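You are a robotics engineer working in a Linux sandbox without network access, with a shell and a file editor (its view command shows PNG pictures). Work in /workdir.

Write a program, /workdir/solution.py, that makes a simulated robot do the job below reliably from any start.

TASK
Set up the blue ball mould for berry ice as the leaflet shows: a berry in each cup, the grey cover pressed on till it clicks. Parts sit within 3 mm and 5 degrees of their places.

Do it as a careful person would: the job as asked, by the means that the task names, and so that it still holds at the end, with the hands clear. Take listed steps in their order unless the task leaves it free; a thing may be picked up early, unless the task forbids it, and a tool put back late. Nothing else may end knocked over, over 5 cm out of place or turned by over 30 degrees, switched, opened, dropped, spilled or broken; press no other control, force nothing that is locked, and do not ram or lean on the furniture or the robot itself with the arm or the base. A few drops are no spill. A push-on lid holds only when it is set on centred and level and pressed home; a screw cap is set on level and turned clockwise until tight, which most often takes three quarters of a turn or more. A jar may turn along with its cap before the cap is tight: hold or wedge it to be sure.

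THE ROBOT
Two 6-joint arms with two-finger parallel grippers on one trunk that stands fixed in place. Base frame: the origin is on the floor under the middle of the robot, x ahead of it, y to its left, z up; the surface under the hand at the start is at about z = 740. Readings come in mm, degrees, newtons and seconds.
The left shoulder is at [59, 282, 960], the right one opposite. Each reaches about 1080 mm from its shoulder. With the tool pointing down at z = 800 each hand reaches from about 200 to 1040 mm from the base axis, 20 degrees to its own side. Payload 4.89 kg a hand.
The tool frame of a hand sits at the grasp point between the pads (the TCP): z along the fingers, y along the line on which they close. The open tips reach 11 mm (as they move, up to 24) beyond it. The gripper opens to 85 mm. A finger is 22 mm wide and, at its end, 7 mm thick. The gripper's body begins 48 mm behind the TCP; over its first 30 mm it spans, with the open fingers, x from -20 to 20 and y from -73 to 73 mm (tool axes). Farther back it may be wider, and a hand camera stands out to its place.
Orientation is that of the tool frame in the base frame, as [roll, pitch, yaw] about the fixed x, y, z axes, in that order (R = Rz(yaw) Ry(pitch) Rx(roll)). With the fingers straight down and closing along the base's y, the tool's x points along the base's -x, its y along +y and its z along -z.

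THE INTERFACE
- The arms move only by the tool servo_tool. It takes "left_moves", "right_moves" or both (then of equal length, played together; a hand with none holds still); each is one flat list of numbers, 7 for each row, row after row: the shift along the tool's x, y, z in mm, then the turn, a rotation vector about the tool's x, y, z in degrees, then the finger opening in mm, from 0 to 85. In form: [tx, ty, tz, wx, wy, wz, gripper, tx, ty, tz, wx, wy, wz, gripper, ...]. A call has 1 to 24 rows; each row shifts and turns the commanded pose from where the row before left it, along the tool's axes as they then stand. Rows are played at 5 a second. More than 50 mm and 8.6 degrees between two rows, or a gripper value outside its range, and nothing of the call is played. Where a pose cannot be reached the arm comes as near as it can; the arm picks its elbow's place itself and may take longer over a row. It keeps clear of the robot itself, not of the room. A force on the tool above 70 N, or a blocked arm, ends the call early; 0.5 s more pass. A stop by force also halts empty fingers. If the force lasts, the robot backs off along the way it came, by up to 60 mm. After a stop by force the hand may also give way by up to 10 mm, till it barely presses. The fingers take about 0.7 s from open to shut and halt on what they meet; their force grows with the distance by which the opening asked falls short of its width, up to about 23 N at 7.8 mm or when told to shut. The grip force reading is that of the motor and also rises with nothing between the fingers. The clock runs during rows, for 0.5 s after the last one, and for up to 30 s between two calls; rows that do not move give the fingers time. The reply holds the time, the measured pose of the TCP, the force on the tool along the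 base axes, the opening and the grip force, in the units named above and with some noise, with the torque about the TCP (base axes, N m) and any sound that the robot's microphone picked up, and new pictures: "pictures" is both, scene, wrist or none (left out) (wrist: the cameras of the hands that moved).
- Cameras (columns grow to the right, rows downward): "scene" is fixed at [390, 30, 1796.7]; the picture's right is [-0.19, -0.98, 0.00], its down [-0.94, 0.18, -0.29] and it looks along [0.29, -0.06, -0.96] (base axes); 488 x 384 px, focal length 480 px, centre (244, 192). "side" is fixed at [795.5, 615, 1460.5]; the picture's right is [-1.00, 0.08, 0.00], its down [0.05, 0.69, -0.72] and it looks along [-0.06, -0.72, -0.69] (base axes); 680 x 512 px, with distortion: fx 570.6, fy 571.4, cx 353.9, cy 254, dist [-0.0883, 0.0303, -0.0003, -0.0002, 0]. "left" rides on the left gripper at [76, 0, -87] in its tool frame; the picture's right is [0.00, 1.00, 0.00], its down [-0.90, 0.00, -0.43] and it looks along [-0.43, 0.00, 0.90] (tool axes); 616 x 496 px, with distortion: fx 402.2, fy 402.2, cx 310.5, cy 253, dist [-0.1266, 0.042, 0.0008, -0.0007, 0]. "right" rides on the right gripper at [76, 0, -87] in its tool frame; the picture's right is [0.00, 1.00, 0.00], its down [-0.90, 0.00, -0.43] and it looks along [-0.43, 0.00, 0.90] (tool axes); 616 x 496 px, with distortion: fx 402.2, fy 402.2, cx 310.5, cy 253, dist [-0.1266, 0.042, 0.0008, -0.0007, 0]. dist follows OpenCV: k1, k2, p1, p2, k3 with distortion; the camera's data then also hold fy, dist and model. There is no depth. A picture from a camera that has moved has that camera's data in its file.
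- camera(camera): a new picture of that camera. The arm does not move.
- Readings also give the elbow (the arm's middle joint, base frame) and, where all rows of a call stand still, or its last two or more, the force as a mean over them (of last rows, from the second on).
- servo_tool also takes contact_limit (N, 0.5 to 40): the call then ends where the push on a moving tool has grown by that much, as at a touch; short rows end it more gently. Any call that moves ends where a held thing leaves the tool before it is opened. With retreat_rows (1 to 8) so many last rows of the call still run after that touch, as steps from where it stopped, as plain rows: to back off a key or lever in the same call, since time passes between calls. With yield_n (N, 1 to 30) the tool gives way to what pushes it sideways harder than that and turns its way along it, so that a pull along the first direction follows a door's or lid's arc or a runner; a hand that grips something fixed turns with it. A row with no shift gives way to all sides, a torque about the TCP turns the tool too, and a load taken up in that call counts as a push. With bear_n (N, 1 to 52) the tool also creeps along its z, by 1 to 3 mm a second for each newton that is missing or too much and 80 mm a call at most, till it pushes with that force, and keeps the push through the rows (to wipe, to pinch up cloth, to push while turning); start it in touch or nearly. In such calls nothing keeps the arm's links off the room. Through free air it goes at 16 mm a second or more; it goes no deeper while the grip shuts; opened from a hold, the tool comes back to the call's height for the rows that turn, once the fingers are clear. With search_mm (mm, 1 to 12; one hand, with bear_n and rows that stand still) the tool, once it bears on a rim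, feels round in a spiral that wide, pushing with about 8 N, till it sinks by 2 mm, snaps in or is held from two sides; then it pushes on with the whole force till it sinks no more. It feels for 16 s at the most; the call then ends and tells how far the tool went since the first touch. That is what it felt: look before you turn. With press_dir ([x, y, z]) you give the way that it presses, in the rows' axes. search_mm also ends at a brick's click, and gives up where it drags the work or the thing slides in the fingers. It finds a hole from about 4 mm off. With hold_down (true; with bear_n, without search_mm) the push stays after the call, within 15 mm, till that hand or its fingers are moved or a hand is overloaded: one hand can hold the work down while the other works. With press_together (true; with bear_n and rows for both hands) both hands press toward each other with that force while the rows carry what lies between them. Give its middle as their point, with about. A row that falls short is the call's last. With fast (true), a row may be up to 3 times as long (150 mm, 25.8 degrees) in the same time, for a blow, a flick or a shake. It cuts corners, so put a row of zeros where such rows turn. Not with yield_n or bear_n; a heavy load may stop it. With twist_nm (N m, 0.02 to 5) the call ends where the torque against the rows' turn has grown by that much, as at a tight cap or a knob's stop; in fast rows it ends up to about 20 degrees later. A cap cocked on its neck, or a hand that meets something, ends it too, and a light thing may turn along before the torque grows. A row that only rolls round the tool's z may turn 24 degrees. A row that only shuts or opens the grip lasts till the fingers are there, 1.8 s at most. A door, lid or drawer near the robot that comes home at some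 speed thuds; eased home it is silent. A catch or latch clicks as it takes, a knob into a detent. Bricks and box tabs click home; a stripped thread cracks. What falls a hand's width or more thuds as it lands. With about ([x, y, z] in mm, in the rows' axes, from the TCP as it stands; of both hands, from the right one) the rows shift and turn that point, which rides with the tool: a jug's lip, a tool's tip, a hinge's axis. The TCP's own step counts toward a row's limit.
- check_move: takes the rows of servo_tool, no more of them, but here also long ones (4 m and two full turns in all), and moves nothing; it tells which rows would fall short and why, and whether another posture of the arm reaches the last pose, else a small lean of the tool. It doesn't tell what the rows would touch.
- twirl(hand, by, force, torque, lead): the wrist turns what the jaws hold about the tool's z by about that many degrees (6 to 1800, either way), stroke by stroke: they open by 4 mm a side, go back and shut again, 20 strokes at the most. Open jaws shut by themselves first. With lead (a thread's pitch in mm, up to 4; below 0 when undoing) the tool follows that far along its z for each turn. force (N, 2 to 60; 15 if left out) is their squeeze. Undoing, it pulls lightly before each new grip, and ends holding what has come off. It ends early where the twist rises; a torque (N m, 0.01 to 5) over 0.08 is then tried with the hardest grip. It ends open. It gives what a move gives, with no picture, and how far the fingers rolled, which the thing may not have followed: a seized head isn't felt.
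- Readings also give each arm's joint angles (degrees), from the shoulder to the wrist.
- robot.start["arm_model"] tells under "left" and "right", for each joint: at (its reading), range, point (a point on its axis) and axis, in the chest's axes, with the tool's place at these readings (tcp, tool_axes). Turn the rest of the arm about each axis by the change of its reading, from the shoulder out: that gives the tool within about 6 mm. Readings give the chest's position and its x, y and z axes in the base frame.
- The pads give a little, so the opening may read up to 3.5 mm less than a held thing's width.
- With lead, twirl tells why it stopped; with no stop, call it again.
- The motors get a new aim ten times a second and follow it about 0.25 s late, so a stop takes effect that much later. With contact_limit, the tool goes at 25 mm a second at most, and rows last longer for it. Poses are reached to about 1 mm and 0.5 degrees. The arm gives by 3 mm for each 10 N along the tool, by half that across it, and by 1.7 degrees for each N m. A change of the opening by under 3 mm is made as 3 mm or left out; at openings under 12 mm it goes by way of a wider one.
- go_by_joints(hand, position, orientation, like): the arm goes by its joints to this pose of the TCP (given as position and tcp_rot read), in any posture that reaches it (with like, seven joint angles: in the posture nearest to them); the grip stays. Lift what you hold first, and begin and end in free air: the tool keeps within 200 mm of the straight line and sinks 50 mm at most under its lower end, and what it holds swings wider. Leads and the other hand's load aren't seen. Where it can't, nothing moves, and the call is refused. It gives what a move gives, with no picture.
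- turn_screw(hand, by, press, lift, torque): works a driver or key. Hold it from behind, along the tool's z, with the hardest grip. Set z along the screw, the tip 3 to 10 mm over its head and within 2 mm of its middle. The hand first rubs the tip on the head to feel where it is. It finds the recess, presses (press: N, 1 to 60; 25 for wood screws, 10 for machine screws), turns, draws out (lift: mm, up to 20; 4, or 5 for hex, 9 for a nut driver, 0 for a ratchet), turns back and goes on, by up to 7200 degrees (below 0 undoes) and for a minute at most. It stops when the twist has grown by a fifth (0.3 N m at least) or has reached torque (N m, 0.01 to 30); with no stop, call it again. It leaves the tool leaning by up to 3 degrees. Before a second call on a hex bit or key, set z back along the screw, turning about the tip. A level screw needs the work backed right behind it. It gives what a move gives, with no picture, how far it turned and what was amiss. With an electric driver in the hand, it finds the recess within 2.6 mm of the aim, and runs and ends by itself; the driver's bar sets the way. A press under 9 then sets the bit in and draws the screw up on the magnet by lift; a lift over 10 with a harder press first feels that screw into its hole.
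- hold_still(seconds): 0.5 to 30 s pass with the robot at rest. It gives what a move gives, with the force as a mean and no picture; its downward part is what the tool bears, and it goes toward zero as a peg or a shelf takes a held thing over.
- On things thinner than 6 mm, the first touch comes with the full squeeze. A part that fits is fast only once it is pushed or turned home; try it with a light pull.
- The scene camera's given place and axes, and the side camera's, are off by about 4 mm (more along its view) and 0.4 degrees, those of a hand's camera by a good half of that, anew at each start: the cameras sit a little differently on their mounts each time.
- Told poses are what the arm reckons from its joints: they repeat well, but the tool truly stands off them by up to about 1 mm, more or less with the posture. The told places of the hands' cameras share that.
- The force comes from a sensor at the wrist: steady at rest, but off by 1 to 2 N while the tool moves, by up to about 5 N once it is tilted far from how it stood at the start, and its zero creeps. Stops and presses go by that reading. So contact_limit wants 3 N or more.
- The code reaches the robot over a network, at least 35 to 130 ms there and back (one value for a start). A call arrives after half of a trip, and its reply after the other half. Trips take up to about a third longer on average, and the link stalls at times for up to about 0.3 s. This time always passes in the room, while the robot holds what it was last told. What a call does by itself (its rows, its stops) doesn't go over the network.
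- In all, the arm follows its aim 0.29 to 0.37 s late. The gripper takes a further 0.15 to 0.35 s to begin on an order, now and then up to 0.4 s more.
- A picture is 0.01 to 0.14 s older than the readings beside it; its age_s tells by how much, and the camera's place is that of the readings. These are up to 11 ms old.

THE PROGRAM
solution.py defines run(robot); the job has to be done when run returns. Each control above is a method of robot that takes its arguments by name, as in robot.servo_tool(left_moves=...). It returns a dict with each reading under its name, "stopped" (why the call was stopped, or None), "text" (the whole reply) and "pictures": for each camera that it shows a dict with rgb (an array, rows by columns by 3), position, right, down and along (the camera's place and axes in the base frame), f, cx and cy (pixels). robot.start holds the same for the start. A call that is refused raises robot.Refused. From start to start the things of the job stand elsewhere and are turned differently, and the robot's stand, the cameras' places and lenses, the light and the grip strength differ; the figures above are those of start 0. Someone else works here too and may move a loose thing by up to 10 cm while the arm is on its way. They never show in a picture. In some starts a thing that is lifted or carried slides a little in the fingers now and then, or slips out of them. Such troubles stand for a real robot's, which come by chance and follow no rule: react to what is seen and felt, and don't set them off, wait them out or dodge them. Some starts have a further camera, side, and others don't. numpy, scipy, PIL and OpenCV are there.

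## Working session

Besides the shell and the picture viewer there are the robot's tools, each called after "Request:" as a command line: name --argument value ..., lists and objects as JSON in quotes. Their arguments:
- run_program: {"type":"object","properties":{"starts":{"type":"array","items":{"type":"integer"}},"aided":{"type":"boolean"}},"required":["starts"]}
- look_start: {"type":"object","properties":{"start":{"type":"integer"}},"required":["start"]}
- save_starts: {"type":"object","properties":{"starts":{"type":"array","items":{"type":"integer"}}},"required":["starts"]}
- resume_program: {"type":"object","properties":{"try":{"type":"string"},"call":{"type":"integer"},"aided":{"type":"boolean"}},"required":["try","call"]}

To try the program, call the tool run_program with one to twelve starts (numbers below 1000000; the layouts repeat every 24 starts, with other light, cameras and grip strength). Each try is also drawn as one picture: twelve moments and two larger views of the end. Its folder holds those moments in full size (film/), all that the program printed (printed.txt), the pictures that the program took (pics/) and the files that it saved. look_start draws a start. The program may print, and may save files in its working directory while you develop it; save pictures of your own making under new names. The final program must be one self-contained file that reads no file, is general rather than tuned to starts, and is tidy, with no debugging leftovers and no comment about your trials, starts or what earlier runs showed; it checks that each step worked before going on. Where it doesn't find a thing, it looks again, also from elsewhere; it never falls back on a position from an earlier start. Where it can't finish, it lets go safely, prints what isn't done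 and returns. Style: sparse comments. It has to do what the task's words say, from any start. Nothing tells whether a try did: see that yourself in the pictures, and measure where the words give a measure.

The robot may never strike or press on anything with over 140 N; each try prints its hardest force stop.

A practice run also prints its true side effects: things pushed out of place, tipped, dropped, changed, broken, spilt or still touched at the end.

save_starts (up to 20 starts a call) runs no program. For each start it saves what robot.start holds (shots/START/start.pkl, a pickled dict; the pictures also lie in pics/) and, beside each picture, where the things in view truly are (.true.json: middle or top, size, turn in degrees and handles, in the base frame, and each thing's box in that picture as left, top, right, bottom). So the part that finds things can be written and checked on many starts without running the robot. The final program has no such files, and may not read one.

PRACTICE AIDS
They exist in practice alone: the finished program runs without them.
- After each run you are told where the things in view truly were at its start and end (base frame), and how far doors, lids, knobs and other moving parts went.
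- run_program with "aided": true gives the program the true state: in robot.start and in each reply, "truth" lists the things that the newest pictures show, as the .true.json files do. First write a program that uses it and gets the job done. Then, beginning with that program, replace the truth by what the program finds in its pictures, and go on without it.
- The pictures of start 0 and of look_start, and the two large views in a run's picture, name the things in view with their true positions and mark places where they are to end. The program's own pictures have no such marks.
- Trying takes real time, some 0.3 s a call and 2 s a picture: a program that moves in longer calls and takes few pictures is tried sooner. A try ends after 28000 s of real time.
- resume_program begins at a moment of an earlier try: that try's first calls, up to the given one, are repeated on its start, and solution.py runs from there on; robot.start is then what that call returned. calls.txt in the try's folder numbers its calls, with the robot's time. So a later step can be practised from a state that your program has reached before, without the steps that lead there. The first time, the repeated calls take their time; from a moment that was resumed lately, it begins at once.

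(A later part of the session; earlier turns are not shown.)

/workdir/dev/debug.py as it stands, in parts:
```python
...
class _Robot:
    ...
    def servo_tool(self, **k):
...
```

```bash
cd /workdir; grep -n "TRUTH blue\|INSPECT" runs/020_start1/log.txt | cut -c1-250; awk '$1>=186 && $1<=233' runs/020_start1/log.txt | cut -c1-230
```

```text
1:  0    0.0   TRUTH blue ball mould [852.0, -236.0, 753.0] yaw -107.0 tilt 0
40: 15   31.4 INSPECT
73: 31   56.5 INSPECT | 0r [-0.1  1.1] T[0.1 1.2]t0
137: 65  120.9 INSPECT | 0r [-0.1  0.9] T[1.1 0.2]t0 | 5r [-1.3  0.1] T[-2.1 -1.2]t0
162: 77  143.1   TRUTH blue ball mould [852.0, -233.0, 753.0] yaw -107.0 tilt 0
173: 81  148.7 INSPECT | 0r [-0.1  0.9] T[0.1 1.2]t0 | 1b [-1.   1.2] T[-0.5  0.2]t99 | 5r [-1.3  0.2] T[-1.1 -1.2]t0
239:115  211.8 INSPECT | 0r [0.2 0.8] T[0.1 0.2]t0 | 1b [-0.8  1.1] T[-0.5  0.2]t99 | 4b [0.1 1.1] T[ 0.5 -0.2]t99 | 5r [-1.4  0.1] T[-2.1 -1.2]t0
276:131  237.5 INSPECT | 0r [0.2 0.5] T[0.1 1.2]t0 | 1b [-0.9  1.1] T[-0.5  1.2]t99 | 2g [-1.3  2.2] T[-1.1  1.2]t0 | 4b [-0.1  1.1] T[0.5 0.8]t99 | 5r [-1.3  0.1] T[-2.1 -0.2]t0
303:145  259.6 INSPECT | 0r [0.3 0.6] T[0.1 1.2]t0 | 1b [-1.2  0.9] T[-0.5  1.2]t99 | 2g [ 0.4 -0.2] T[ 0.9 -0.8]t0 | 4b [0.  0.9] T[-0.5  0.8]t99 | 5r [-1.2 -0.1] T[-2.1 -1.2]t0
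368:179  322.0 INSPECT | 0r [0.2 0.6] T[0.1 1.2]t0 | 1b [-0.7  0.9] T[-0.5  0.2]t99 | 2g [ 0.4 -0.3] T[ 0.9 -1.8]t0 | 3g [-1.3  0.8] T[-1.9  0.8]t0 | 4b [-0.2  1. ] T[-0.5 -0.2]t99 | 5r [-1.4 -0.2] T[-2.1 -1.2]t0
186  336.5     . r n1 g85 [ 850.1 -229.7  972.1] w85.0 gf0 F[ 0.1  0.  -0.4] pic
186  336.5 spot_cover(V186,[ 851.  -229.7  784. ],220,P([ 851.  -229.7  765. ],72.6,[0. 0.])) -> P([1013.  -255.7  784. ],86.0,[0. 0.])
186  336.5 fit_cover(V186,P([1013.  -255.7  784. ],86.0,[0. 0.])) -> None
186  336.5 spot_cover(V186,[ 851.  -229.7  801.5],220,None) -> P([ 847.  -228.7  801.5],72.0,[0. 0.])
186  336.5 fit_cover(V186,P([ 847.  -228.7  801.5],72.0,[0. 0.])) -> None
187  340.9     . r n10 g85 [ 820.3 -600.6  970.7] w85.0 gf0 F[ 0.   0.  -0.1]
188  341.9     . r n1 g85 [ 820.4 -600.5  970.7] w85.0 gf0 F[-0.1  0.1 -0.2] pic
188  341.9 spot_cover(V188,[ 820. -600.  784.],220,P([ 851.  -229.7  765. ],72.6,[0. 0.])) -> P([ 840. -544.  784.],90.0,[0. 0.])
188  341.9 fit_cover(V188,P([ 840. -544.  784.],90.0,[0. 0.])) -> P([ 837.9 -543.8  790.4],89.4,[-0.3 -0.6])
189  343.9     . r n3 g85 [ 837.5 -543.1  901.9] w85.0 gf0 F[-0.4 -0.4 -0.9]
190  344.9     . r n1 g85 [ 837.4 -543.1  901.6] w85.0 gf0 F[-0.5 -0.2 -1. ] pic
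190  344.9 spot_cover(V190,[ 837.9 -543.8  784. ],220,P([ 851.  -229.7  765. ],72.6,[0. 0.])) -> P([ 839.9 -544.8  784. ],90.0,[0. 0.])
190  344.9 fit_cover(V190,P([ 839.9 -544.8  784. ],90.0,[0. 0.])) -> P([ 838.1 -544.1  788.8],89.2,[0.4 0.2])
190  344.9 cover_is_seated(,V190) -> False
191  348.5     . r n11 g85 [ 838.8 -544.3  830.2] w85.0 gf0 F[-0.2  0.3 -0.6]
192  349.4     . r n1 g85 [ 838.8 -544.4  830. ] w85.0 gf0 F[ 0.2 -0.1 -0.6] pic
192  349.4 fit_cover(V192,P([ 838.1 -544.1  788.8],-90.8,[0.4 0.2])) -> P([ 838.  -544.4  787.6],-90.8,[0.4 0.2])
193  351.0     . r n1 g85 [ 838.1 -544.7  813.1] w85.0 gf0 F[-0.6  0.2 -0.4]
194  352.7     . r n5 g85 [ 838.3 -543.5  793. ] w85.0 gf0 F[-0.3  0.1  0.1]
194  352.7 feel(right,[ 838.  -544.4  793.3]) -> 0.96
195  354.7     . r n3 g69 [ 838.3 -543.4  792.8] w70.7 gf3 F[-0.1  0.   0.1] HELD [-1.6 -0.3 24.8] t0 STOP stopped in row 3 (right hand): the held thing left the tool; the commanded pose is now the measured one
196  356.2   TRUTH grey dome cover [837.0, -535.0, 767.0] yaw -85.0 tilt 0
196  356.2     . r n23 g69 [ 827.7 -500.5  828.7] w69.3 gf0 F[ 0.1 -0.3 -0.9] HELD [-35.3  -4.3  61.8] t0 STOP stopped in row 5 (right hand): the held thing left the tool; the commanded pose is now the measured one
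197  357.1     . r n1 g69 [ 827.8 -500.   828.4] w69.3 gf0 F[ 0.4 -0.8 -0.6] HELD [-35.8  -4.6  61.4] t0 pic
197  357.1 fit_cover(V197,P([ 827.9 -501.   823.2],-68.1,[0. 0.]),0.92) -> None
198  359.5     . r n3 g85 [ 827.8 -500.   828.4] w85.0 gf0 F[ 0.3 -0.5 -0.6]
199  360.6     . r n2 g85 [ 827.5 -499.7  878.6] w85.0 gf0 F[-0.2 -0.2 -0.8]
200  362.7     . r n7 g85 [ 827.8 -501.6  972.4] w85.0 gf0 F[-0.3 -0.4 -0.5]
201  363.7     . r n1 g85 [ 827.8 -501.7  972. ] w85.0 gf0 F[-0.1 -0.2 -0.8] pic
201  363.7 spot_cover(V201,[ 827.9 -501.   784. ],220,P([ 851.  -229.7  765. ],72.6,[0. 0.])) -> P([ 837.9 -534.   784. ],94.0,[0. 0.])
201  363.7 fit_cover(V201,P([ 837.9 -534.   784. ],94.0,[0. 0.])) -> P([ 836.3 -533.3  789.3],94.2,[ 0.2 -0.4])
202  365.6     . r n2 g85 [ 836.2 -533.4  901.9] w85.0 gf0 F[-0.4  0.1 -0.6]
203  366.5     . r n1 g85 [ 836.3 -533.3  901.8] w85.0 gf0 F[ 0.  -0.1 -0.5] pic
203  366.5 spot_cover(V203,[ 836.3 -533.3  784. ],220,P([ 851.  -229.7  765. ],72.6,[0. 0.])) -> P([ 838.3 -534.3  784. ],94.0,[0. 0.])
203  366.5 fit_cover(V203,P([ 838.3 -534.3  784. ],94.0,[0. 0.])) -> P([ 836.6 -533.7  788. ],94.2,[-0.2 -0. ])
203  366.5 cover_is_seated(,V203) -> False
204  370.2     . r n11 g85 [ 836.3 -533.1  829.1] w85.0 gf0 F[-0.2  0.7 -0.9]
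205  371.1     . r n1 g85 [ 836.2 -533.2  828.9] w85.0 gf0 F[-0.1  0.3 -0.4] pic
205  371.1 fit_cover(V205,P([ 836.6 -533.7  788. ],-85.8,[-0.2 -0. ])) -> P([ 836.3 -534.1  786.5],-85.6,[-0.3 -0.2])
206  372.7     . r n1 g85 [ 836.6 -534.1  812.2] w85.0 gf0 F[ 0.   0.4 -0.4]
207  374.6     . r n6 g85 [ 836.5 -535.   792.4] w85.0 gf0 F[-0.2 -0.1 -0.1]
207  374.6 feel(right,[ 836.3 -534.1  792.2]) -> 0.92
208  376.7     . r n3 g69 [ 836.  -534.9  791.7] w70.0 gf1 F[-0.3 -0.3 -0.9] HELD [-0.  -0.1 23.7] t0 STOP stopped in row 3 (right hand): the held thing left the tool; the commanded pose is now the measured one
209  382.8   TRUTH grey dome cover [851.0, -229.0, 805.0] yaw 73.0 tilt 0
209  382.8     . r n23 g69 [ 851.1 -228.5  827.5] w74.9 gf15 F[ 0.2 -0.2 -0.4] HELD [ 0.5 -0.2 22.5] t0
210  384.4     . r n1 g69 [ 851.1 -228.5  827.3] w74.9 gf16 F[ 0.1 -0.2 -0.3] HELD [ 0.5 -0.2 23.3] t0 pic
210  384.4 fit_cover(V210,P([ 850.5 -229.1  822.1],72.7,[0. 0.]),1.00) -> P([ 850.  -227.6  824.5],72.2,[-1.1 -1.1])
210  384.4 cup_contents(V210,P([ 851.  -229.7  765. ],72.6,[0. 0.])) -> [raspberry,blackberry,None,gooseberry,blackberry,None]
210  384.4 berries_show(V210,P([ 851.  -229.7  765. ],72.6,[0. 0.])) -> True
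211  386.0   TRUTH grey dome cover [852.0, -231.0, 797.0] yaw 73.0 tilt 0
211  386.0     . r n1 g69 [ 852.  -230.6  819.6] w74.9 gf16 F[-0.4 -0.2 -0.2] HELD [ 0.4 -0.2 22.6] t0
212  387.9   TRUTH grey dome cover [852.0, -231.0, 782.0] yaw 73.0 tilt 0
212  387.9     . r n5 g69 [ 852.2 -230.4  804.7] w74.9 gf17 F[-0.7 -0.4  0.1] HELD [ 0.6 -0.1 22.7] t0 STOP stopped in row 5 (right hand): the force on the tool changed by as much as was asked; the commanded pose now l
212  387.9 feel(right,[ 852.  -230.6  801.3]) -> 3.39
213  389.6     . r n3 g85 [ 852.2 -230.4  804.7] w85.0 gf0 F[-0.6 -0.1 -0.3]
214  390.8     . r n2 g85 [ 852.2 -231.2  854.7] w85.0 gf0 F[ 0.4 -0.2 -0.8]
215  393.5     . r n10 g85 [ 850.6 -230.1  971.6] w85.0 gf0 F[-0.3 -0.2 -0.3]
216  394.4     . r n1 g85 [ 850.6 -230.1  971.5] w85.0 gf0 F[-0.2  0.  -0.3] pic
216  394.4 spot_cover(V216,[ 851.  -229.7  784. ],220,P([ 851.  -229.7  765. ],72.6,[0. 0.])) -> P([1013.  -255.7  784. ],86.0,[0. 0.])
216  394.4 fit_cover(V216,P([1013.  -255.7  784. ],86.0,[0. 0.])) -> None
216  394.4 spot_cover(V216,[ 851.  -229.7  801.5],220,None) -> P([ 853.  -230.7  801.5],74.0,[0. 0.])
216  394.4 fit_cover(V216,P([ 853.  -230.7  801.5],74.0,[0. 0.])) -> P([ 852.5 -230.   801.9],72.8,[-0.7 -1.1])
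217  397.0     . r n2 g85 [ 853.1 -230.2  901.4] w85.0 gf0 F[ 0.  -0.2 -0.3]
218  397.9     . r n1 g85 [ 853.  -230.2  901.5] w85.0 gf0 F[-0.1 -0.2 -0.4] pic
218  397.9 spot_cover(V218,[ 852.5 -230.   784. ],220,P([ 851.  -229.7  765. ],72.6,[0. 0.])) -> P([1023.5 -252.   784. ],82.0,[0. 0.])
218  397.9 fit_cover(V218,P([1023.5 -252.   784. ],82.0,[0. 0.])) -> None
218  397.9 spot_cover(V218,[ 852.5 -230.   801.5],220,None) -> P([ 851.5 -230.   801.5],72.0,[0. 0.])
218  397.9 fit_cover(V218,P([ 851.5 -230.   801.5],72.0,[0. 0.])) -> P([ 852.  -229.2  802.1],72.4,[-1.6  1.5])
218  397.9 cup_contents(V218,P([ 851.  -229.7  765. ],72.6,[0. 0.])) -> [raspberry,None,gooseberry,gooseberry,None,raspberry]
218  397.9 berries_show(V218,P([ 851.  -229.7  765. ],72.6,[0. 0.])) -> True
218  397.9 cover_is_seated(,V218) -> True
219  402.3     . r n11 g30 [ 852.6 -229.4  839.4] w30.1 gf0 F[ 0.3  0.  -0.5]
220  404.1     . r n5 g30 [ 851.9 -229.1  824.9] w30.4 gf0 F[0.2 0.  0.2] STOP stopped in row 5 (right hand): the force on the tool changed by as much as was asked; the commanded pose now l
220  404.1 feel(right,[ 852.  -229.2  819.7]) -> 5.16
221  405.0     . r n1 g30 [ 852.  -229.   824.9] w30.4 gf1 F[-0.3 -0.1  5. ]
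222  405.9     . r n1 g30 [ 852.2 -229.   824.8] w30.4 gf0 F[-1.4 -0.4  8.6]
223  406.9   TRUTH frozen blackberry [878.0, -238.0, 753.0] yaw -88.0 tilt 99
223  406.9     . r n1 g30 [ 852.4 -229.   824.7] w30.8 gf1 F[-2.2 -0.7 12.5]
224  407.8     . r n1 g30 [ 852.2 -228.9  824.6] w31.1 gf2 F[-1.6 -0.8 17.7]
225  409.8     . r n1 g30 [ 852.2 -229.   823.1] w31.5 gf3 F[-3.6 -0.9 20.7] HEARD snap
226  412.2     . r n8 g30 [ 852.1 -228.9  832.5] w29.7 gf0 F[ 0.   0.5 -0.6]
227  413.3     . r n2 g30 [ 851.9 -229.8  874.5] w29.7 gf0 F[ 0.1  0.5 -1. ]
227  413.3 press_cover() -> True
228  416.0     . r n10 g85 [ 851.6 -228.7  971.6] w85.0 gf0 F[ 0.  -0.3 -1. ]
229  416.9     . r n1 g85 [ 851.7 -228.6  971.5] w85.0 gf0 F[ 0.  -0.3 -0.9] pic
229  416.9 spot_cover(V229,[ 852.  -229.2  784. ],220,P([ 851.  -229.7  765. ],72.6,[0. 0.])) -> P([1013.  -256.2  784. ],86.0,[0. 0.])
229  416.9 fit_cover(V229,P([1013.  -256.2  784. ],86.0,[0. 0.])) -> None
229  416.9 spot_cover(V229,[ 852.  -229.2  801.5],220,None) -> P([ 852.  -230.2  801.5],72.0,[0. 0.])
229  416.9 fit_cover(V229,P([ 852.  -230.2  801.5],72.0,[0. 0.])) -> P([ 852.6 -229.7  801.3],72.8,[-1.1 -0.6])
230  419.4     . r n2 g85 [ 852.7 -230.5  901.8] w85.0 gf0 F[-0.4 -0.4 -0.1]
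231  420.3     . r n1 g85 [ 852.5 -230.2  901.5] w85.0 gf0 F[-0.1 -0.6 -0.3] pic
231  420.3 spot_cover(V231,[ 852.6 -229.7  784. ],220,P([ 851.  -229.7  765. ],72.6,[0. 0.])) -> P([1023.6 -252.7  784. ],82.0,[0. 0.])
231  420.3 fit_cover(V231,P([1023.6 -252.7  784. ],82.0,[0. 0.])) -> None
231  420.3 spot_cover(V231,[ 852.6 -229.7  801.5],220,None) -> P([ 851.6 -229.7  801.5],72.0,[0. 0.])
231  420.3 fit_cover(V231,P([ 851.6 -229.7  801.5],72.0,[0. 0.])) -> P([ 852.6 -229.6  800.7],72.8,[-1.2 -0.1])
231  420.3 cup_contents(V231,P([ 851.  -229.7  765. ],72.6,[0. 0.])) -> [raspberry,None,gooseberry,gooseberry,None,raspberry]
231  420.3 berries_show(V231,P([ 851.  -229.7  765. ],72.6,[0. 0.])) -> True
231  420.3 cover_is_seated(,V231) -> True
232  422.7     . r n1 g85 [ 852.5 -230.2  901.5] w85.0 gf0 F[-0.3 -0.6  0. ]
233  426.0     . r n13 g85 [ 431.6 -500.9 1001. ] w85.0 gf0 F[ 0.1 -0.1  0. ]
```

```bash
cd /workdir; for s in 020_start4 020_start5 020_start6 018_start0 018_start2 018_start3; do echo $s; grep " g69 " runs/$s/log.txt | head -2 | cut -c1-150; done; awk '$1>=72 && $1<=80' runs/020_start1/log.txt | cut -c1-200;  grep -h "see_mould" runs/020_start1/log.txt | sed 's/.*-> //' | uniq | tr '\n' ' ' | sed 's/,\[0. 0.\])//g; s/ 765. //g'
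```

```text
020_start4
142  235.9     . r n3 g69 [ 805.6 -544.9  794.2] w68.0 gf4 F[-1.1 -0.2  2.2] HELD [-0.1 -0.4 27.2] t0
143  238.4     . r n9 g69 [ 840.1 -296.9  827.8] w72.8 gf19 F[-0.3  0.  -1. ] HELD [ 0.2 -0.  25.8] t0
020_start5
169  292.3     . r n3 g69 [ 851.3 -479.3  792.6] w70.5 gf3 F[-0.2 -0.2  3.1] HELD [ 0.4 -0.3 25.6] t0
170  296.9     . r n19 g69 [ 796.9 -227.7  828.9] w74.0 gf9 F[-1.2  0.2 -0.5] HELD [ 1.2  0.  23.9] t0
020_start6
169  274.0     . r n3 g69 [ 764.7 -466.1  793.6] w69.8 gf2 F[-0.3 -0.5  2.6] HELD [-0.1 -0.2 26.6] t0
170  279.6     . r n21 g69 [ 724.7 -204.5  828.8] w74.9 gf22 F[ 0.2  0.3 -1.3] HELD [-0.5  0.2 24.8] t0
018_start0
175  279.1     . r n3 g69 [ 791.7 -437.4  794. ] w70.7 gf3 F[0.7 0.5 2.7]
176  283.5     . r n19 g69 [ 721.9 -134.4  830.6] w74.1 gf8 F[-0.7 -0.2 -0.2]
018_start2
189  324.9     . r n3 g69 [ 733.  -505.8  793.1] w70.0 gf2 F[0.1 0.3 2.8]
190  328.3     . r n9 g69 [ 773.7 -258.7  829.1] w75.2 gf28 F[ 0.2 -0.1 -0.4]
018_start3
187  342.8     . r n3 g69 [ 862.3 -577.1  793.5] w70.4 gf2 F[ 0.2 -0.1  1.6]
188  346.4     . r n13 g69 [ 860.3 -259.5  828.8] w74.3 gf11 F[ 0.4 -0.4 -1. ]
 72  134.5     . r n3 g12 [733.3  74.9 781.4] w19.9 gf21 F[ 0.   0.3 -0.4] HELD [-0.5  0.4 23.4] t99
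 73  135.5   TRUTH frozen blackberry [734.0, 75.0, 787.0] yaw -120.0 tilt 99
 73  135.5     . r n1 g12 [733.5  75.  810.3] w19.9 gf21 F[ 0.   0.1 -0.6] HELD [-0.4  0.3 23.3] t99
 73  135.5 pick(,right,[733.2  75.  781.9],A(-27,0)) -> True
 73  135.5 fetch(,blackberry,1) -> True
 74  137.8   TRUTH frozen blackberry [826.0, -227.0, 788.0] yaw -88.0 tilt 99
 74  137.8     . r n8 g12 [ 825.8 -226.5  811.4] w19.9 gf21 F[-0.3 -0.4 -0.7] HELD [-0.1 -0.4 23.4] t99
 75  138.7     . r n1 g12 [ 825.8 -226.   811.3] w19.9 gf21 F[-0.2  0.1 -0.6] HELD [-0.2  0.1 23.3] t99 pic
 75  138.7 see_mould(V75,P([ 851.6 -233.2  765. ],73.4,[0. 0.])) -> P([ 852.2 -233.3  765. ],73.4,[0. 0.])
 76  141.1   TRUTH frozen blackberry [826.0, -225.0, 757.0] yaw -88.0 tilt 99
 76  141.1     . r n8 g12 [ 826.3 -224.9  780.2] w19.9 gf20 F[-0.1 -0.2 -0.2] HELD [ 0.3 -0.2 23.2] t99
 76  141.1 feel(right,[ 826.6 -225.5  779.8]) -> 0.80
 77  143.1   TRUTH blue ball mould [852.0, -233.0, 753.0] yaw -107.0 tilt 0
 77  143.1   TRUTH frozen blackberry [826.0, -225.0, 753.0] yaw -89.0 tilt 99
 77  143.1     . r n3 g22 [ 826.3 -224.9  780.2] w22.0 gf0 F[ 0.1 -0.8 -0.5]
 78  144.0     . r n1 g22 [ 826.3 -224.9  788.1] w22.0 gf0 F[ 0.5  0.1 -1. ]
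 79  145.7     . r n5 g27 [ 826.7 -224.7  818.4] w26.9 gf0 F[ 0.  -0.3 -0.7]
 80  147.7     . r n3 g85 [ 852.3 -233.7  924.8] w85.0 gf0 F[-0.1 -0.1 -0.8]
P([ 853.1 -236.4 ],73.5 P([ 850.5 -236.2 ],73.5 P([ 853.1 -234.  ],73.5 P([ 852.5 -235.9 ],73.6 P([ 851.2 -234.4 ],73.5 P([ 852.  -234.5 ],73.5 P([ 851.6 -233.6 ],73.1 P([ 852.  -233.9 ],73.1 P([ 851.6 -233.2 ],73.4 P([ 852.2 -233.3 ],73.4 P([ 851.1 -231.7 ],72.9 P([ 852.  -231.7 ],72.9 P([ 851.1 -230.9 ],72.8 P([ 851.8 -231.2 ],72.8 P([ 851.  -230.3 ],72.7 P([ 851.4 -230.9 ],72.8 P([ 850.8 -230.4 ],72.8 P([ 851.8 -230.2 ],72.7 P([ 851.  -229.7 ],72.6 
```

```bash
cd /workdir; tail -n +190 runs/020_start1/calls.txt | head -8 | cut -c1-160; cat > solution.py <<'E'
import numpy as np
def run(robot):
    def s(rows, tag):
        r = robot.servo_tool(right_moves=[float(v) for row in rows for v in row])
        c = [t for t in r.get('truth') or [] if 'dome' in t['name']]
        print(tag, r['t'], np.round(r['right_position'], 1), r['right_grip_width'], r['right_gripper_force'], r['right_ft_force'], c and c[0]['centre'], (r['stopped'] or '')[:60])
    z = lambda g, n=1, dz=0: [[0, 0, dz, 0, 0, 0, g]] * n
    s(z(69, 3), 'shut')
    for i in range(5): s(z(69), 'wait')
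    for i in range(4): s(z(69, 1, -2), 'up')
    s(z(69, 4, 2), 'down'); s(z(85, 3), 'open')
    for g in (78, 75, 72, 69, 69, 69, 66, 66): s(z(g, 2), f'g{g}')
    for i in range(3): s(z(66, 1, -2), 'up')
E
```

```text
190 344.9 s servo_tool
191 348.5 s servo_tool
192 349.4 s servo_tool
193 351.0 s servo_tool
194 352.7 s servo_tool
195 354.7 s servo_tool
196 356.2 s servo_tool
197 357.1 s servo_tool
```

Request:
resume_program --try "020_start1" --call 194 --aided true

```text
start 1: the program ran to its end; ended at 380 s after 23 calls; force stops 0; side effects: berry cover is still touched; picture: runs/021_start1/film.png
truly, at the start (base frame, mm): blue ball mould middle [852.0, -236.0, 753.0], turned -107.0 degrees; frozen raspberry middle [742.0, -66.0, 759.0], turned -76.0 degrees; frozen raspberry middle [915.0, 84.0, 759.0], turned -47.0 degrees; frozen blackberry middle [818.0, 116.0, 758.0], turned -71.0 degrees; frozen blackberry middle [733.0, 74.0, 758.0], turned -120.0 degrees; frozen gooseberry middle [902.0, 32.0, 760.0], turned 34.0 degrees; frozen gooseberry middle [780.0, 47.0, 760.0], turned -99.0 degrees; grey dome cover middle [839.0, -545.0, 767.0], turned -91.0 degrees; white berry board middle [815.0, 18.0, 745.0], turned -95.0 degrees
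truly, at the end (base frame, mm): blue ball mould middle [852.0, -231.0, 753.0], turned -107.0 degrees; frozen raspberry middle [811.0, -273.0, 755.0], turned -95.0 degrees; frozen raspberry middle [891.0, -189.0, 755.0], turned -72.0 degrees; frozen blackberry middle [877.0, -239.0, 753.0], turned -88.0 degrees; frozen blackberry middle [826.0, -223.0, 753.0], turned -89.0 degrees; frozen gooseberry middle [860.0, -289.0, 756.0], turned -1.0 degrees; frozen gooseberry middle [843.0, -174.0, 756.0], turned -111.0 degrees; grey dome cover middle [838.0, -545.0, 772.0], turned -91.0 degrees; green cover board middle [839.0, -545.0, 745.0], turned -91.0 degrees; berry ice leaflet middle [1070.0, -281.0, 873.0], turned -91.0 degrees
shut 354.7 [ 838.4 -543.3  792.7] 70.7 1.7 [-0.1, -0.1, 0.0] [838.0, -545.0, 768.0] stopped in row 3 (right hand): the held thing left the tool;
wait 355.9 [ 838.2 -543.5  791.7] 70.3 2.0 [-0.2, -0.5, -0.7] [838.0, -545.0, 768.0] stopped in row 1 (right hand): the held thing left the tool;
wait 356.8 [ 838.2 -543.5  791.7] 70.3 1.4 [0.0, -0.4, -0.5] [838.0, -545.0, 768.0] 
wait 357.8 [ 838.2 -543.5  791.7] 70.3 2.0 [-0.2, -0.5, -0.3] [838.0, -545.0, 768.0] 
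wait 358.7 [ 838.2 -543.5  791.7] 70.3 1.6 [-0.1, -0.3, -0.5] [838.0, -545.0, 768.0] 
wait 359.6 [ 838.2 -543.5  791.7] 70.3 1.9 [-0.4, -0.4, -0.5] [838.0, -545.0, 768.0] 
up 360.6 [ 838.2 -543.7  793.5] 70.0 1.6 [-0.3, 0.0, -1.1] [838.0, -545.0, 769.0] 
up 361.5 [ 838.3 -543.5  795.4] 70.0 1.5 [-0.6, 0.0, -1.3] [838.0, -545.0, 771.0] 
up 362.4 [ 838.2 -543.6  797.4] 70.0 1.3 [-0.4, -0.2, -1.7] [838.0, -545.0, 773.0] 
up 363.3 [ 838.2 -543.6  799.3] 70.3 1.6 [-0.2, 0.1, -1.5] [838.0, -545.0, 775.0] 
down 364.9 [ 838.2 -543.7  791.8] 70.3 1.6 [0.0, 0.2, -0.9] [838.0, -545.0, 768.0] 
open 366.6 [ 838.2 -543.7  791.8] 85.0 0.0 [0.0, 0.1, -0.4] [838.0, -545.0, 767.0] 
g78 367.9 [ 838.2 -543.7  791.8] 78.0 0.1 [-0.1, 0.4, -0.2] [838.0, -545.0, 767.0] 
g75 369.1 [ 838.2 -543.7  791.8] 75.2 0.0 [0.0, 0.4, -0.3] [838.0, -545.0, 767.0] 
g72 370.2 [ 838.2 -543.7  792.1] 72.1 1.1 [-0.2, 0.2, 0.2] [838.0, -545.0, 767.0] 
g69 371.7 [ 838.2 -543.5  792.7] 69.3 2.3 [0.4, 0.3, 0.3] [838.0, -545.0, 767.0] 
g69 372.8 [ 838.2 -543.5  792.6] 69.3 3.3 [-0.4, 0.5, 1.2] [838.0, -545.0, 767.0] 
g69 374.0 [ 838.2 -543.5  792.6] 69.3 3.2 [0.4, 0.2, -0.2] [838.0, -545.0, 767.0] 
g66 375.8 [ 838.  -543.7  791.5] 70.3 11.2 [0.1, -0.4, -0.1] [838.0, -545.0, 768.0] stopped in row 2 (right hand): the held thing left the tool;
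g66 377.0 [ 837.8 -543.7  792.4] 66.8 7.5 [-1.1, 0.1, 2.1] [838.0, -545.0, 768.0] 
up 378.6 [ 838.2 -543.3  793. ] 66.1 3.8 [-0.1, -0.1, -1.3] [838.0, -545.0, 768.0] 
up 379.5 [ 838.2 -543.6  795.5] 66.1 3.5 [-0.2, 0.2, -1.8] [838.0, -545.0, 770.0] 
up 380.4 [ 838.1 -543.6  797.5] 66.1 4.5 [-0.3, -0.2, -1.6] [838.0, -545.0, 772.0]
```

```bash
cd /workdir; cat > solution.py <<'E'
import numpy as np
def run(robot):
    def s(rows, tag):
        r = robot.servo_tool(right_moves=[float(v) for row in rows for v in row])
        c = [t for t in r.get('truth') or [] if 'dome' in t['name']]
        print(tag, np.round(r['right_position'], 1), r['right_grip_width'], r['right_gripper_force'], r['right_ft_force'][2], c and c[0]['centre'], (r['stopped'] or '')[11:55])
    z = lambda g, n=1, dz=0, dy=0: [[0, dy, dz, 0, 0, 0, g]] * n
    for g in (69, 66):
        s(z(g, 3), f'shut{g}')
        for i in range(5): s(z(g, 2, -3.5), 'up')
        s(z(g, 3, 0, 3), 'side'); s(z(g, 3, 0, -3), 'side'); s(z(g, 1, 0, 30), 'side'); s(z(g, 1, 0, -30), 'side')
        s(z(g, 3, 10), 'down');  s(z(g, 2, 2.5), 'down'); s(z(g), 'wait'); s(z(85, 3), 'open')
E
```

```text
(no output)
```

Request:
resume_program --try "020_start1" --call 194 --aided true

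```text
start 1: the program ran to its end; ended at 392 s after 28 calls; force stops 0; side effects: berry cover is still touched; picture: runs/022_start1/film.png
truly, at the start (base frame, mm): blue ball mould middle [852.0, -236.0, 753.0], turned -107.0 degrees; frozen raspberry middle [742.0, -66.0, 759.0], turned -76.0 degrees; frozen raspberry middle [915.0, 84.0, 759.0], turned -47.0 degrees; frozen blackberry middle [818.0, 116.0, 758.0], turned -71.0 degrees; frozen blackberry middle [733.0, 74.0, 758.0], turned -120.0 degrees; frozen gooseberry middle [902.0, 32.0, 760.0], turned 34.0 degrees; frozen gooseberry middle [780.0, 47.0, 760.0], turned -99.0 degrees; grey dome cover middle [839.0, -545.0, 767.0], turned -91.0 degrees; white berry board middle [815.0, 18.0, 745.0], turned -95.0 degrees
truly, at the end (base frame, mm): blue ball mould middle [852.0, -231.0, 753.0], turned -107.0 degrees; frozen raspberry middle [811.0, -273.0, 755.0], turned -95.0 degrees; frozen raspberry middle [891.0, -189.0, 755.0], turned -72.0 degrees; frozen blackberry middle [877.0, -239.0, 753.0], turned -88.0 degrees; frozen blackberry middle [826.0, -223.0, 753.0], turned -89.0 degrees; frozen gooseberry middle [860.0, -289.0, 756.0], turned -1.0 degrees; frozen gooseberry middle [843.0, -174.0, 756.0], turned -111.0 degrees; grey dome cover middle [847.0, -545.0, 767.0], turned -91.0 degrees; green cover board middle [839.0, -545.0, 745.0], turned -91.0 degrees; berry ice leaflet middle [1070.0, -281.0, 873.0], turned -91.0 degrees
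shut69 [ 838.4 -543.3  792.7] 70.7 1.7 0.0 [838.0, -545.0, 768.0] row 3 (right hand): the held thing left the 
up [ 838.4 -543.6  799.5] 70.3 2.3 -1.2 [838.0, -545.0, 768.0] row 2 (right hand): the held thing left the 
up [ 838.4 -543.5  806.2] 70.0 1.7 -1.3 [838.0, -545.0, 774.0] 
up [ 838.4 -543.6  813. ] 70.0 2.2 -1.4 [838.0, -545.0, 781.0] 
up [ 838.4 -543.7  820.1] 70.0 1.7 -1.0 [838.0, -545.0, 788.0] 
up [ 838.1 -543.8  827.3] 70.0 1.8 -2.1 [838.0, -545.0, 795.0] 
side [ 847.  -543.7  827.6] 70.0 2.3 -1.1 [847.0, -545.0, 795.0] 
side [ 838.1 -543.5  827.1] 70.0 2.2 -1.0 [838.0, -545.0, 795.0] 
side [ 868.4 -544.   827.8] 70.0 0.9 -1.1 [868.0, -545.0, 796.0] 
side [ 838.2 -543.4  827. ] 70.0 1.2 -1.2 [838.0, -545.0, 795.0] 
down [ 838.6 -543.6  797.4] 79.1 0.0 -0.1 [838.0, -545.0, 767.0] 
down [ 838.5 -543.6  793.6] 64.4 9.2 -0.1 [838.0, -545.0, 768.0] 
wait [ 838.5 -543.7  792.6] 71.0 4.8 -0.6 [838.0, -545.0, 768.0] row 1 (right hand): the held thing left the 
open [ 838.6 -543.7  792.7] 85.0 0.0 -0.8 [838.0, -545.0, 767.0] 
shut66 [ 838.6 -543.8  792.5] 67.9 6.2 -0.4 [838.0, -545.0, 768.0] row 3 (right hand): the held thing left the 
up [ 838.6 -543.6  800.1] 66.1 6.3 1.5 [839.0, -545.0, 767.0] 
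up [ 838.7 -543.7  806. ] 61.6 0.2 -1.0 [843.0, -545.0, 767.0] row 2 (right hand): the held thing left the 
up [ 838.3 -543.8  812.5] 66.5 0.0 -0.8 [843.0, -545.0, 767.0] 
up [ 838.4 -543.8  820.2] 66.5 0.1 -0.2 [843.0, -545.0, 767.0] 
up [ 838.2 -543.8  826.9] 66.8 0.0 -0.9 [843.0, -545.0, 767.0] 
side [ 847.6 -544.2  827.3] 66.5 0.1 -0.4 [843.0, -545.0, 767.0] 
side [ 838.5 -544.   827.3] 66.5 0.1 -0.2 [843.0, -545.0, 767.0] 
side [ 867.9 -543.6  827.2] 66.5 0.0 -0.9 [843.0, -545.0, 767.0] 
side [ 838.5 -544.1  827. ] 66.5 0.0 0.1 [843.0, -545.0, 767.0] 
down [ 838.2 -543.9  799. ] 67.2 1.2 3.5 [843.0, -545.0, 765.0] 
down [ 839.  -543.7  795.5] 67.2 3.1 7.9 [843.0, -545.0, 764.0] 
wait [ 838.9 -543.7  795.5] 67.2 3.2 7.5 [843.0, -545.0, 764.0] 
open [ 839.3 -543.9  797.1] 85.0 0.0 0.1 [847.0, -545.0, 767.0]
```

```bash
cd /workdir; ls runs; for r in 004 005 006 007; do echo == $r; head -c 1800 runs/${r}_start1/printed.txt; done; ls runs/022_start1/film runs/020_start1/pics | tail -40 | tr '\n' ' '
```

```text
003_start1
004_start1
005_start1
006_start1
007_start1
008_start16
008_start2
008_start22
008_start3
008_start6
008_start8
009_start1
010_start1
011_start1
012_start1
013_start1
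014_start1
014_start8
015_start1
015_start6
016_start1
016_start6
017_start1
017_start8
018_start0
018_start1
018_start2
018_start3
019_start0
019_start2
020_start1
020_start4
020_start5
020_start6
021_start1
022_start1
== 004
[{'name': 'blue ball mould', 'centre': [852.0, -236.0, 753.0], 'size': [169.0, 118.0, 25.0], 'yaw': -107.0, 'tilt': 0, 'foot_top_z': [740.0, 765.0]}, {'name': 'frozen raspberry', 'centre': [742.0, -66.0, 759.0], 'size': [22.0, 21.0, 22.0], 'yaw': -76.0, 'tilt': 0, 'foot_top_z': [748.0, 770.0]}, {'name': 'frozen raspberry', 'centre': [915.0, 84.0, 759.0], 'size': [22.0, 21.0, 22.0], 'yaw': -47.0, 'tilt': 0, 'foot_top_z': [748.0, 770.0]}, {'name': 'frozen blackberry', 'centre': [818.0, 116.0, 758.0], 'size': [21.0, 20.0, 24.0], 'yaw': -71.0, 'tilt': 99, 'foot_top_z': [746.0, 769.0]}, {'name': 'frozen blackberry', 'centre': [733.0, 74.0, 758.0], 'size': [21.0, 20.0, 24.0], 'yaw': -120.0, 'tilt': 99, 'foot_top_z': [746.0, 769.0]}, {'name': 'frozen gooseberry', 'centre': [902.0, 32.0, 760.0], 'size': [23.0, 22.0, 24.0], 'yaw': 34.0, 'tilt': 0, 'foot_top_z': [748.0, 772.0]}, {'name': 'frozen gooseberry', 'centre': [780.0, 47.0, 760.0], 'size': [23.0, 22.0, 24.0], 'yaw': -99.0, 'tilt': 0, 'foot_top_z': [748.0, 772.0]}, {'name': 'grey dome cover', 'centre': [839.0, -545.0, 767.0], 'size': [174.0, 122.0, 39.0], 'yaw': -91.0, 'tilt': 0, 'foot_top_z': [748.0, 787.0]}, {'name': 'white berry board', 'centre': [815.0, 18.0, 745.0], 'size': [240.0, 220.0, 11.0], 'yaw': -95.0, 'tilt': 0, 'foot_top_z': [740.0, 751.0]}]
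right go [ 950.5 -150.  1025.4] -> [ 950.5 -150.5 1025.5] [179.8, 24.6, 179.7] None F [-0.6, 1.0, -0.5] w 85.0 0.2 t 3.4
right go [ 950.5 -330.  1025.4] -> [ 950.4 -330.2 1025.5] [-179.7, 24.6, -179.6] None F [0.0, 0.8, -0.6] w 85.0 0.1 t 5.5
t: 5.5
left_position: [599.9, 153.8, 1053.6]
left_tcp_rot: [180.0, 0.0, -180.0]
left_ft_force: [0.7, 0.2, -0.4]
left_mean force: [0.69, 0.22, -0.32]
left_ft_torque: [-0.03, 0.08, 0.01]
left_grip_width: 85.0
left_gripper_force: 0.0
le== 005
right go [ 800 -500  900] -> [ 799.9 -500.7  900. ] [179.9, -0.2, -179.9] None F [-0.1, -0.4, -0.4] w 0.0 17.4 t 2.8
[0, 0, 0] [ 799.8 -500.6  900.1] [179.9, -0.2, -179.9] 3.7
[0, 0, 0] [ 799.8 -500.6  900.1] [179.9, -0.2, -179.9] 4.6
[1, 0, 0] [ 799.  -500.5  900.4] [179.9, -0.2, -179.9] 5.5
[1, 0, 0] [ 797.8 -500.8  900.4] [179.9, -0.2, -179.9] 6.5
[1, 0, 0] [ 796.9 -500.6  900.5] [-180.0, -0.2, -179.9] 7.4
[-1, 0, 0] [ 797.9 -500.6  900.5] [179.9, -0.2, -179.9] 8.3
[-1, 0, 0] [ 798.9 -500.5  900.4] [179.9, -0.2, -179.9] 9.2
[-1, 0, 0] [ 799.6 -500.7  900.3] [179.9, -0.2, -179.9] 10.2
[0, 0, 1] [ 799.8 -500.7  899.2] [179.9, -0.2, -179.9] 11.1
[0, 0, -1] [ 799.9 -500.8  900.2] [179.9, -0.2, -179.9] 12.0
[0, 0, 0] [ 799.9 -500.7  900.2] [179.9, -0.2, -179.9] 13.0
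right go [ 754.2 -533.5  835. ] -> [ 754.4 -533.8  834.5] [179.8, 0.2, 178.8] None F [0.0, 0.4, 0.4] w 0.0 16.8 t 14.5
PROBE -10 -85 [ 754.7 -533.7  771.8] stopped in row 14 (right hand): the force on the tool changed by as much as was asked; the commanded pose now lies on the row's line, as far along as the tool got [-0.1, 0.3, 0.8] 18.1
right go [ 754.2 -533.5  835. ] -> [ 753.4 -533.5  835.5] [179.9, 0.2, 178.8] None F [0.1, 0.0, -1.1] w 0.0 17.0 t 19.4
right go [ 839. -545.  835.] -> [ 840.1 -544.6  834.2] [179.9, -0.2, -90.6] None F [-0.2, 0.1, -0.8] w 0.0 16.5 t 22.7
PROBE 0 0 [ 839.7 -544.4  790.3] stopped in row 11 (right hand): the force on the tool changed by as much as was asked; the commanded pose now lies on the row's line, as far along as the tool got [-0.7, 0.2, 0.2] 25.5
right go [ 839. -545.  835.] -> [ 838.8 -545.5  835. ] [179.9, -0.1, -91.2] None F [0.3, 0.1, -1.1] w 0.0 17.3 t 26.8
right go [ 838.5 -571.   835. ] -> [ 838.9 -570.8  835.2] [179.8, -0.1, 179.4] None F [-0.1, 0.0, -0.8] w 0.0== 006
right go [742. -66. 850.] -> [741.8 -66.8 850.6] [-180.0, 0.0, 180.0] None F [-0.2, -0.4, -0.2] w 39.5 0.1 t 3.1
right go [742. -66. 778.] -> [742.5 -65.8 778. ] [-180.0, 0.0, 180.0] None F [-0.4, -0.1, -0.4] w 39.5 0.0 t 4.9
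right go [742. -66. 778.] -> [742.5 -65.8 778.2] [-180.0, 0.1, 180.0] None F [-0.3, 0.0, -0.2] w 39.5 0.0 t 6.0
right go [742.5 -65.8 778.2] -> [742.5 -65.8 778.2] [-180.0, 0.1, 180.0] None F [-0.2, -0.1, -0.2] w 20.6 20.7 t 8.2
right go [742. -66. 850.] -> [741.3 -66.5 849.2] [-180.0, 0.0, 180.0] None F [0.5, 0.6, -0.5] w 20.6 21.3 t 9.5
right go [ 842.3 -178.7  830. ] -> [ 842.5 -178.4  829.8] [-180.0, 0.1, 180.0] None F [-0.4, 0.2, -0.3] w 20.6 20.8 t 11.2
right go [ 842.3 -178.7  800. ] -> [ 842.2 -179.1  800.8] [-180.0, 0.1, 180.0] None F [0.2, 0.3, -0.1] w 20.6 21.0 t 12.4
right go [ 842.3 -178.7  800. ] -> [ 842.5 -177.9  799.5] [180.0, -0.5, 180.0] None F [0.1, -0.1, -0.3] w 20.6 20.8 t 13.5
CUP [ 842.33940499 -178.67048837  753.        ] [ 842.2 -178.1  778.3] stopped in row 10 (right hand): the force on the tool changed by as much as was asked; the commanded pose now lies on the row's line, as far along as the tool got [-0.4, 0.3, -0.2] 16.0
    T frozen raspberry [841.0, -178.0, 759.0] -75.0 1 [748.0, 770.0]
    T frozen raspberry [915.0, 84.0, 759.0] -47.0 0 [748.0, 770.0]
right go [ 842.2 -178.1  782.3] -> [ 842.2 -178.2  782.7] [180.0, -0.4, 180.0] None F [0.4, -0.7, -0.9] w 20.6 20.8 t 17.2
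right go [ 842.2 -178.2  782.7] -> [ 842.3 -177.9  783.5] [179.9, -0.4, -179.9] None F [0.6, 1.4, 1.5] w 28.0 0.0 t 19.3
    T frozen raspberry [841.0, -179.0, 755.0] -69.0 0 [744.0, 766.0]
    T frozen raspberry [915.0, 84.0, 759.0] -47.0 0 [748.0, 770.0]
right go [ 842.3 -178.7  850. ] -> [ 842.5 -178.9  849.5] [179.9, 0.0, -180.0] None F [-0.1,== 007
[ 852.3 -235.5  803.9] [-1.8, 1.1, 19.3] 74.9 None [] ['stopped', 'text', 't', 'chest position', 'chest axes', 'truth', 'pictures']
[ 852.4 -235.5  803.9] [-2.6, -1.3, 21.3] 74.9 None [] ['stopped', 'text', 't', 'chest position', 'chest axes', 'truth', 'pictures']
[ 852.5 -235.4  803.8] [-3.1, -1.3, 23.0] 74.9 None [] ['stopped', 'text', 't', 'chest position', 'chest axes', 'truth', 'pictures']
[ 852.6 -235.5  803.7] [-3.7, 0.7, 24.6] 74.9 None [] ['stopped', 'text', 't', 'chest position', 'chest axes', 'truth', 'pictures']
[ 852.7 -235.3  803.5] [-3.8, -1.2, 26.2] 74.9 None ['heard: snap'] ['stopped', 'text', 't', 'chest position', 'chest axes', 'heard', 'truth', 'pictures']
[ 852.3 -235.5  802.9] [-4.4, -1.6, 26.5] 74.9 None [] ['stopped', 'text', 't', 'chest position', 'chest axes', 'truth', 'pictures']
[ 852.4 -235.5  802.8] [-5.3, -1.7, 29.9] 74.9 None [] ['stopped', 'text', 't', 'chest position', 'chest axes', 'truth', 'pictures']
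[ 852.6 -235.4  802.7] [-5.8, -1.7, 31.9] 74.9 None [] ['stopped', 'text', 't', 'chest position', 'chest axes', 'truth', 'pictures']
[ 852.7 -235.4  802.7] [-6.0, 0.5, 33.6] 74.9 None [] ['stopped', 'text', 't', 'chest position', 'chest axes', 'truth', 'pictures']
[ 853.  -235.4  802.6] [-6.9, -1.9, 35.5] 74.9 None [] ['stopped', 'text', 't', 'chest position', 'chest axes', 'truth', 'pictures']
[ 853.2 -235.4  802.6] [-6.9, 0.2, 37.2] 75.2 None [] ['stopped', 'text', 't', 'chest position', 'chest axes', 'truth', 'pictures']
[ 853.3 -235.4  802.4] [-5.4, 0.5, 38.5] 75.6 None [] ['stopped', 'text', 't', 'chest position', 'chest axes', 'truth', 'pictures']
[ 853.8 -235.4  801.6] [-4.4, 0.2, 39.1] 76.6 None [] ['stopped', 'text', 't', 'chest position', 'chest axes', 'truth', 'pictures']
[ 853.8 -235.3  795.7] [-2.2, 0.5, 32.0] 88.5 None [] [222_right.json 222_right.png 224_right.json 224_right.png 227_right.json 227_right.png 229_right.json 229_right.png 234_right.json 234_right.png 239_right.json 239_right.png 241_right.json 241_right.png 243_right.json 243_right.png 249_right.json 249_right.png 255_right.json 255_right.png 257_right.json 257_right.png 269_right.json 269_right.png 271_right.json 271_right.png  runs/022_start1/film: 00_351s.png 01_351s.png 02_370s.png 03_370s.png 04_370s.png 05_370s.png 06_392s.png 07_392s.png 08_392s.png 09_392s.png 10_392s.png 11_392s.png 
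```

```bash
cd /workdir; cat > solution.py <<'E'
import numpy as np, cv2
def run(robot):
    ims = []
    def s(rows, tag, pic=False):
        r = robot.servo_tool(right_moves=[float(v) for row in rows for v in row], **({'pictures': 'wrist'} if pic else {}))
        c = [t for t in r.get('truth') or [] if 'dome' in t['name']]
        print(tag, np.round(r['right_position'], 1), r['right_grip_width'], r['right_gripper_force'], r['right_ft_force'][2], c and (c[0]['centre'], c[0]['size']), (r['stopped'] or '')[11:55])
        if pic: ims.append(cv2.putText(r['pictures']['right']['rgb'][:, :, ::-1].copy(), tag, (5, 480), 0, 1, (0, 0, 255), 2))
    z = lambda g, n=1, dz=0, dy=0: [[0, dy, dz, 0, 0, 0, g]] * n
    s(z(85), 'open', True)
    s(z(69, 3), 'shut', True)
    s(z(69, 2, -5), 'up'); s(z(69, 2, -8), 'up', True)
    s(z(69, 3, -30), 'up far', True)
    s(z(69, 3, 0, 40), 'side far'); s(z(69, 3, 0, -40), 'side far')
    cv2.imwrite('m.png', np.vstack([np.hstack(ims[:2]), np.hstack(ims[2:])]))
E
```

```text
(no output)
```

Request:
resume_program --try "020_start1" --call 194 --aided true

```text
start 1: the program ran to its end; ended at 363 s after 7 calls; force stops 0; side effects: berry cover is still touched; picture: runs/023_start1/film.png
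truly, at the start (base frame, mm): blue ball mould middle [852.0, -236.0, 753.0], turned -107.0 degrees; frozen raspberry middle [742.0, -66.0, 759.0], turned -76.0 degrees; frozen raspberry middle [915.0, 84.0, 759.0], turned -47.0 degrees; frozen blackberry middle [818.0, 116.0, 758.0], turned -71.0 degrees; frozen blackberry middle [733.0, 74.0, 758.0], turned -120.0 degrees; frozen gooseberry middle [902.0, 32.0, 760.0], turned 34.0 degrees; frozen gooseberry middle [780.0, 47.0, 760.0], turned -99.0 degrees; grey dome cover middle [839.0, -545.0, 767.0], turned -91.0 degrees; white berry board middle [815.0, 18.0, 745.0], turned -95.0 degrees
truly, at the end (base frame, mm): blue ball mould middle [852.0, -231.0, 753.0], turned -107.0 degrees; frozen raspberry middle [811.0, -273.0, 755.0], turned -95.0 degrees; frozen raspberry middle [891.0, -189.0, 755.0], turned -72.0 degrees; frozen blackberry middle [877.0, -239.0, 753.0], turned -88.0 degrees; frozen blackberry middle [826.0, -223.0, 753.0], turned -89.0 degrees; frozen gooseberry middle [860.0, -289.0, 756.0], turned -1.0 degrees; frozen gooseberry middle [843.0, -174.0, 756.0], turned -111.0 degrees; grey dome cover middle [838.0, -545.0, 880.0], turned -91.0 degrees; green cover board middle [839.0, -545.0, 745.0], turned -91.0 degrees; berry ice leaflet middle [1070.0, -281.0, 873.0], turned -91.0 degrees
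open [ 838.4 -543.4  793. ] 85.0 0.0 0.1 ([839.0, -545.0, 767.0], [174.0, 122.0, 39.0]) 
shut [ 838.4 -543.3  792.9] 70.0 2.0 -0.1 ([838.0, -545.0, 768.0], [174.0, 122.0, 39.0]) row 3 (right hand): the held thing left the 
up [ 838.4 -543.6  802.8] 69.3 2.1 -1.6 ([838.0, -545.0, 775.0], [174.0, 122.0, 39.0]) 
up [ 838.4 -543.4  819.1] 69.3 2.1 -1.2 ([838.0, -545.0, 792.0], [174.0, 122.0, 39.0]) 
up far [ 838.1 -543.9  908.8] 69.6 2.7 -2.0 ([838.0, -545.0, 880.0], [174.0, 122.0, 39.0]) 
side far [ 956.8 -544.9  909.1] 69.3 2.0 -1.1 ([957.0, -547.0, 880.0], [174.0, 122.0, 39.0]) 
side far [ 838.2 -543.4  908.8] 69.3 1.8 -1.2 ([838.0, -545.0, 880.0], [174.0, 122.0, 39.0])
```

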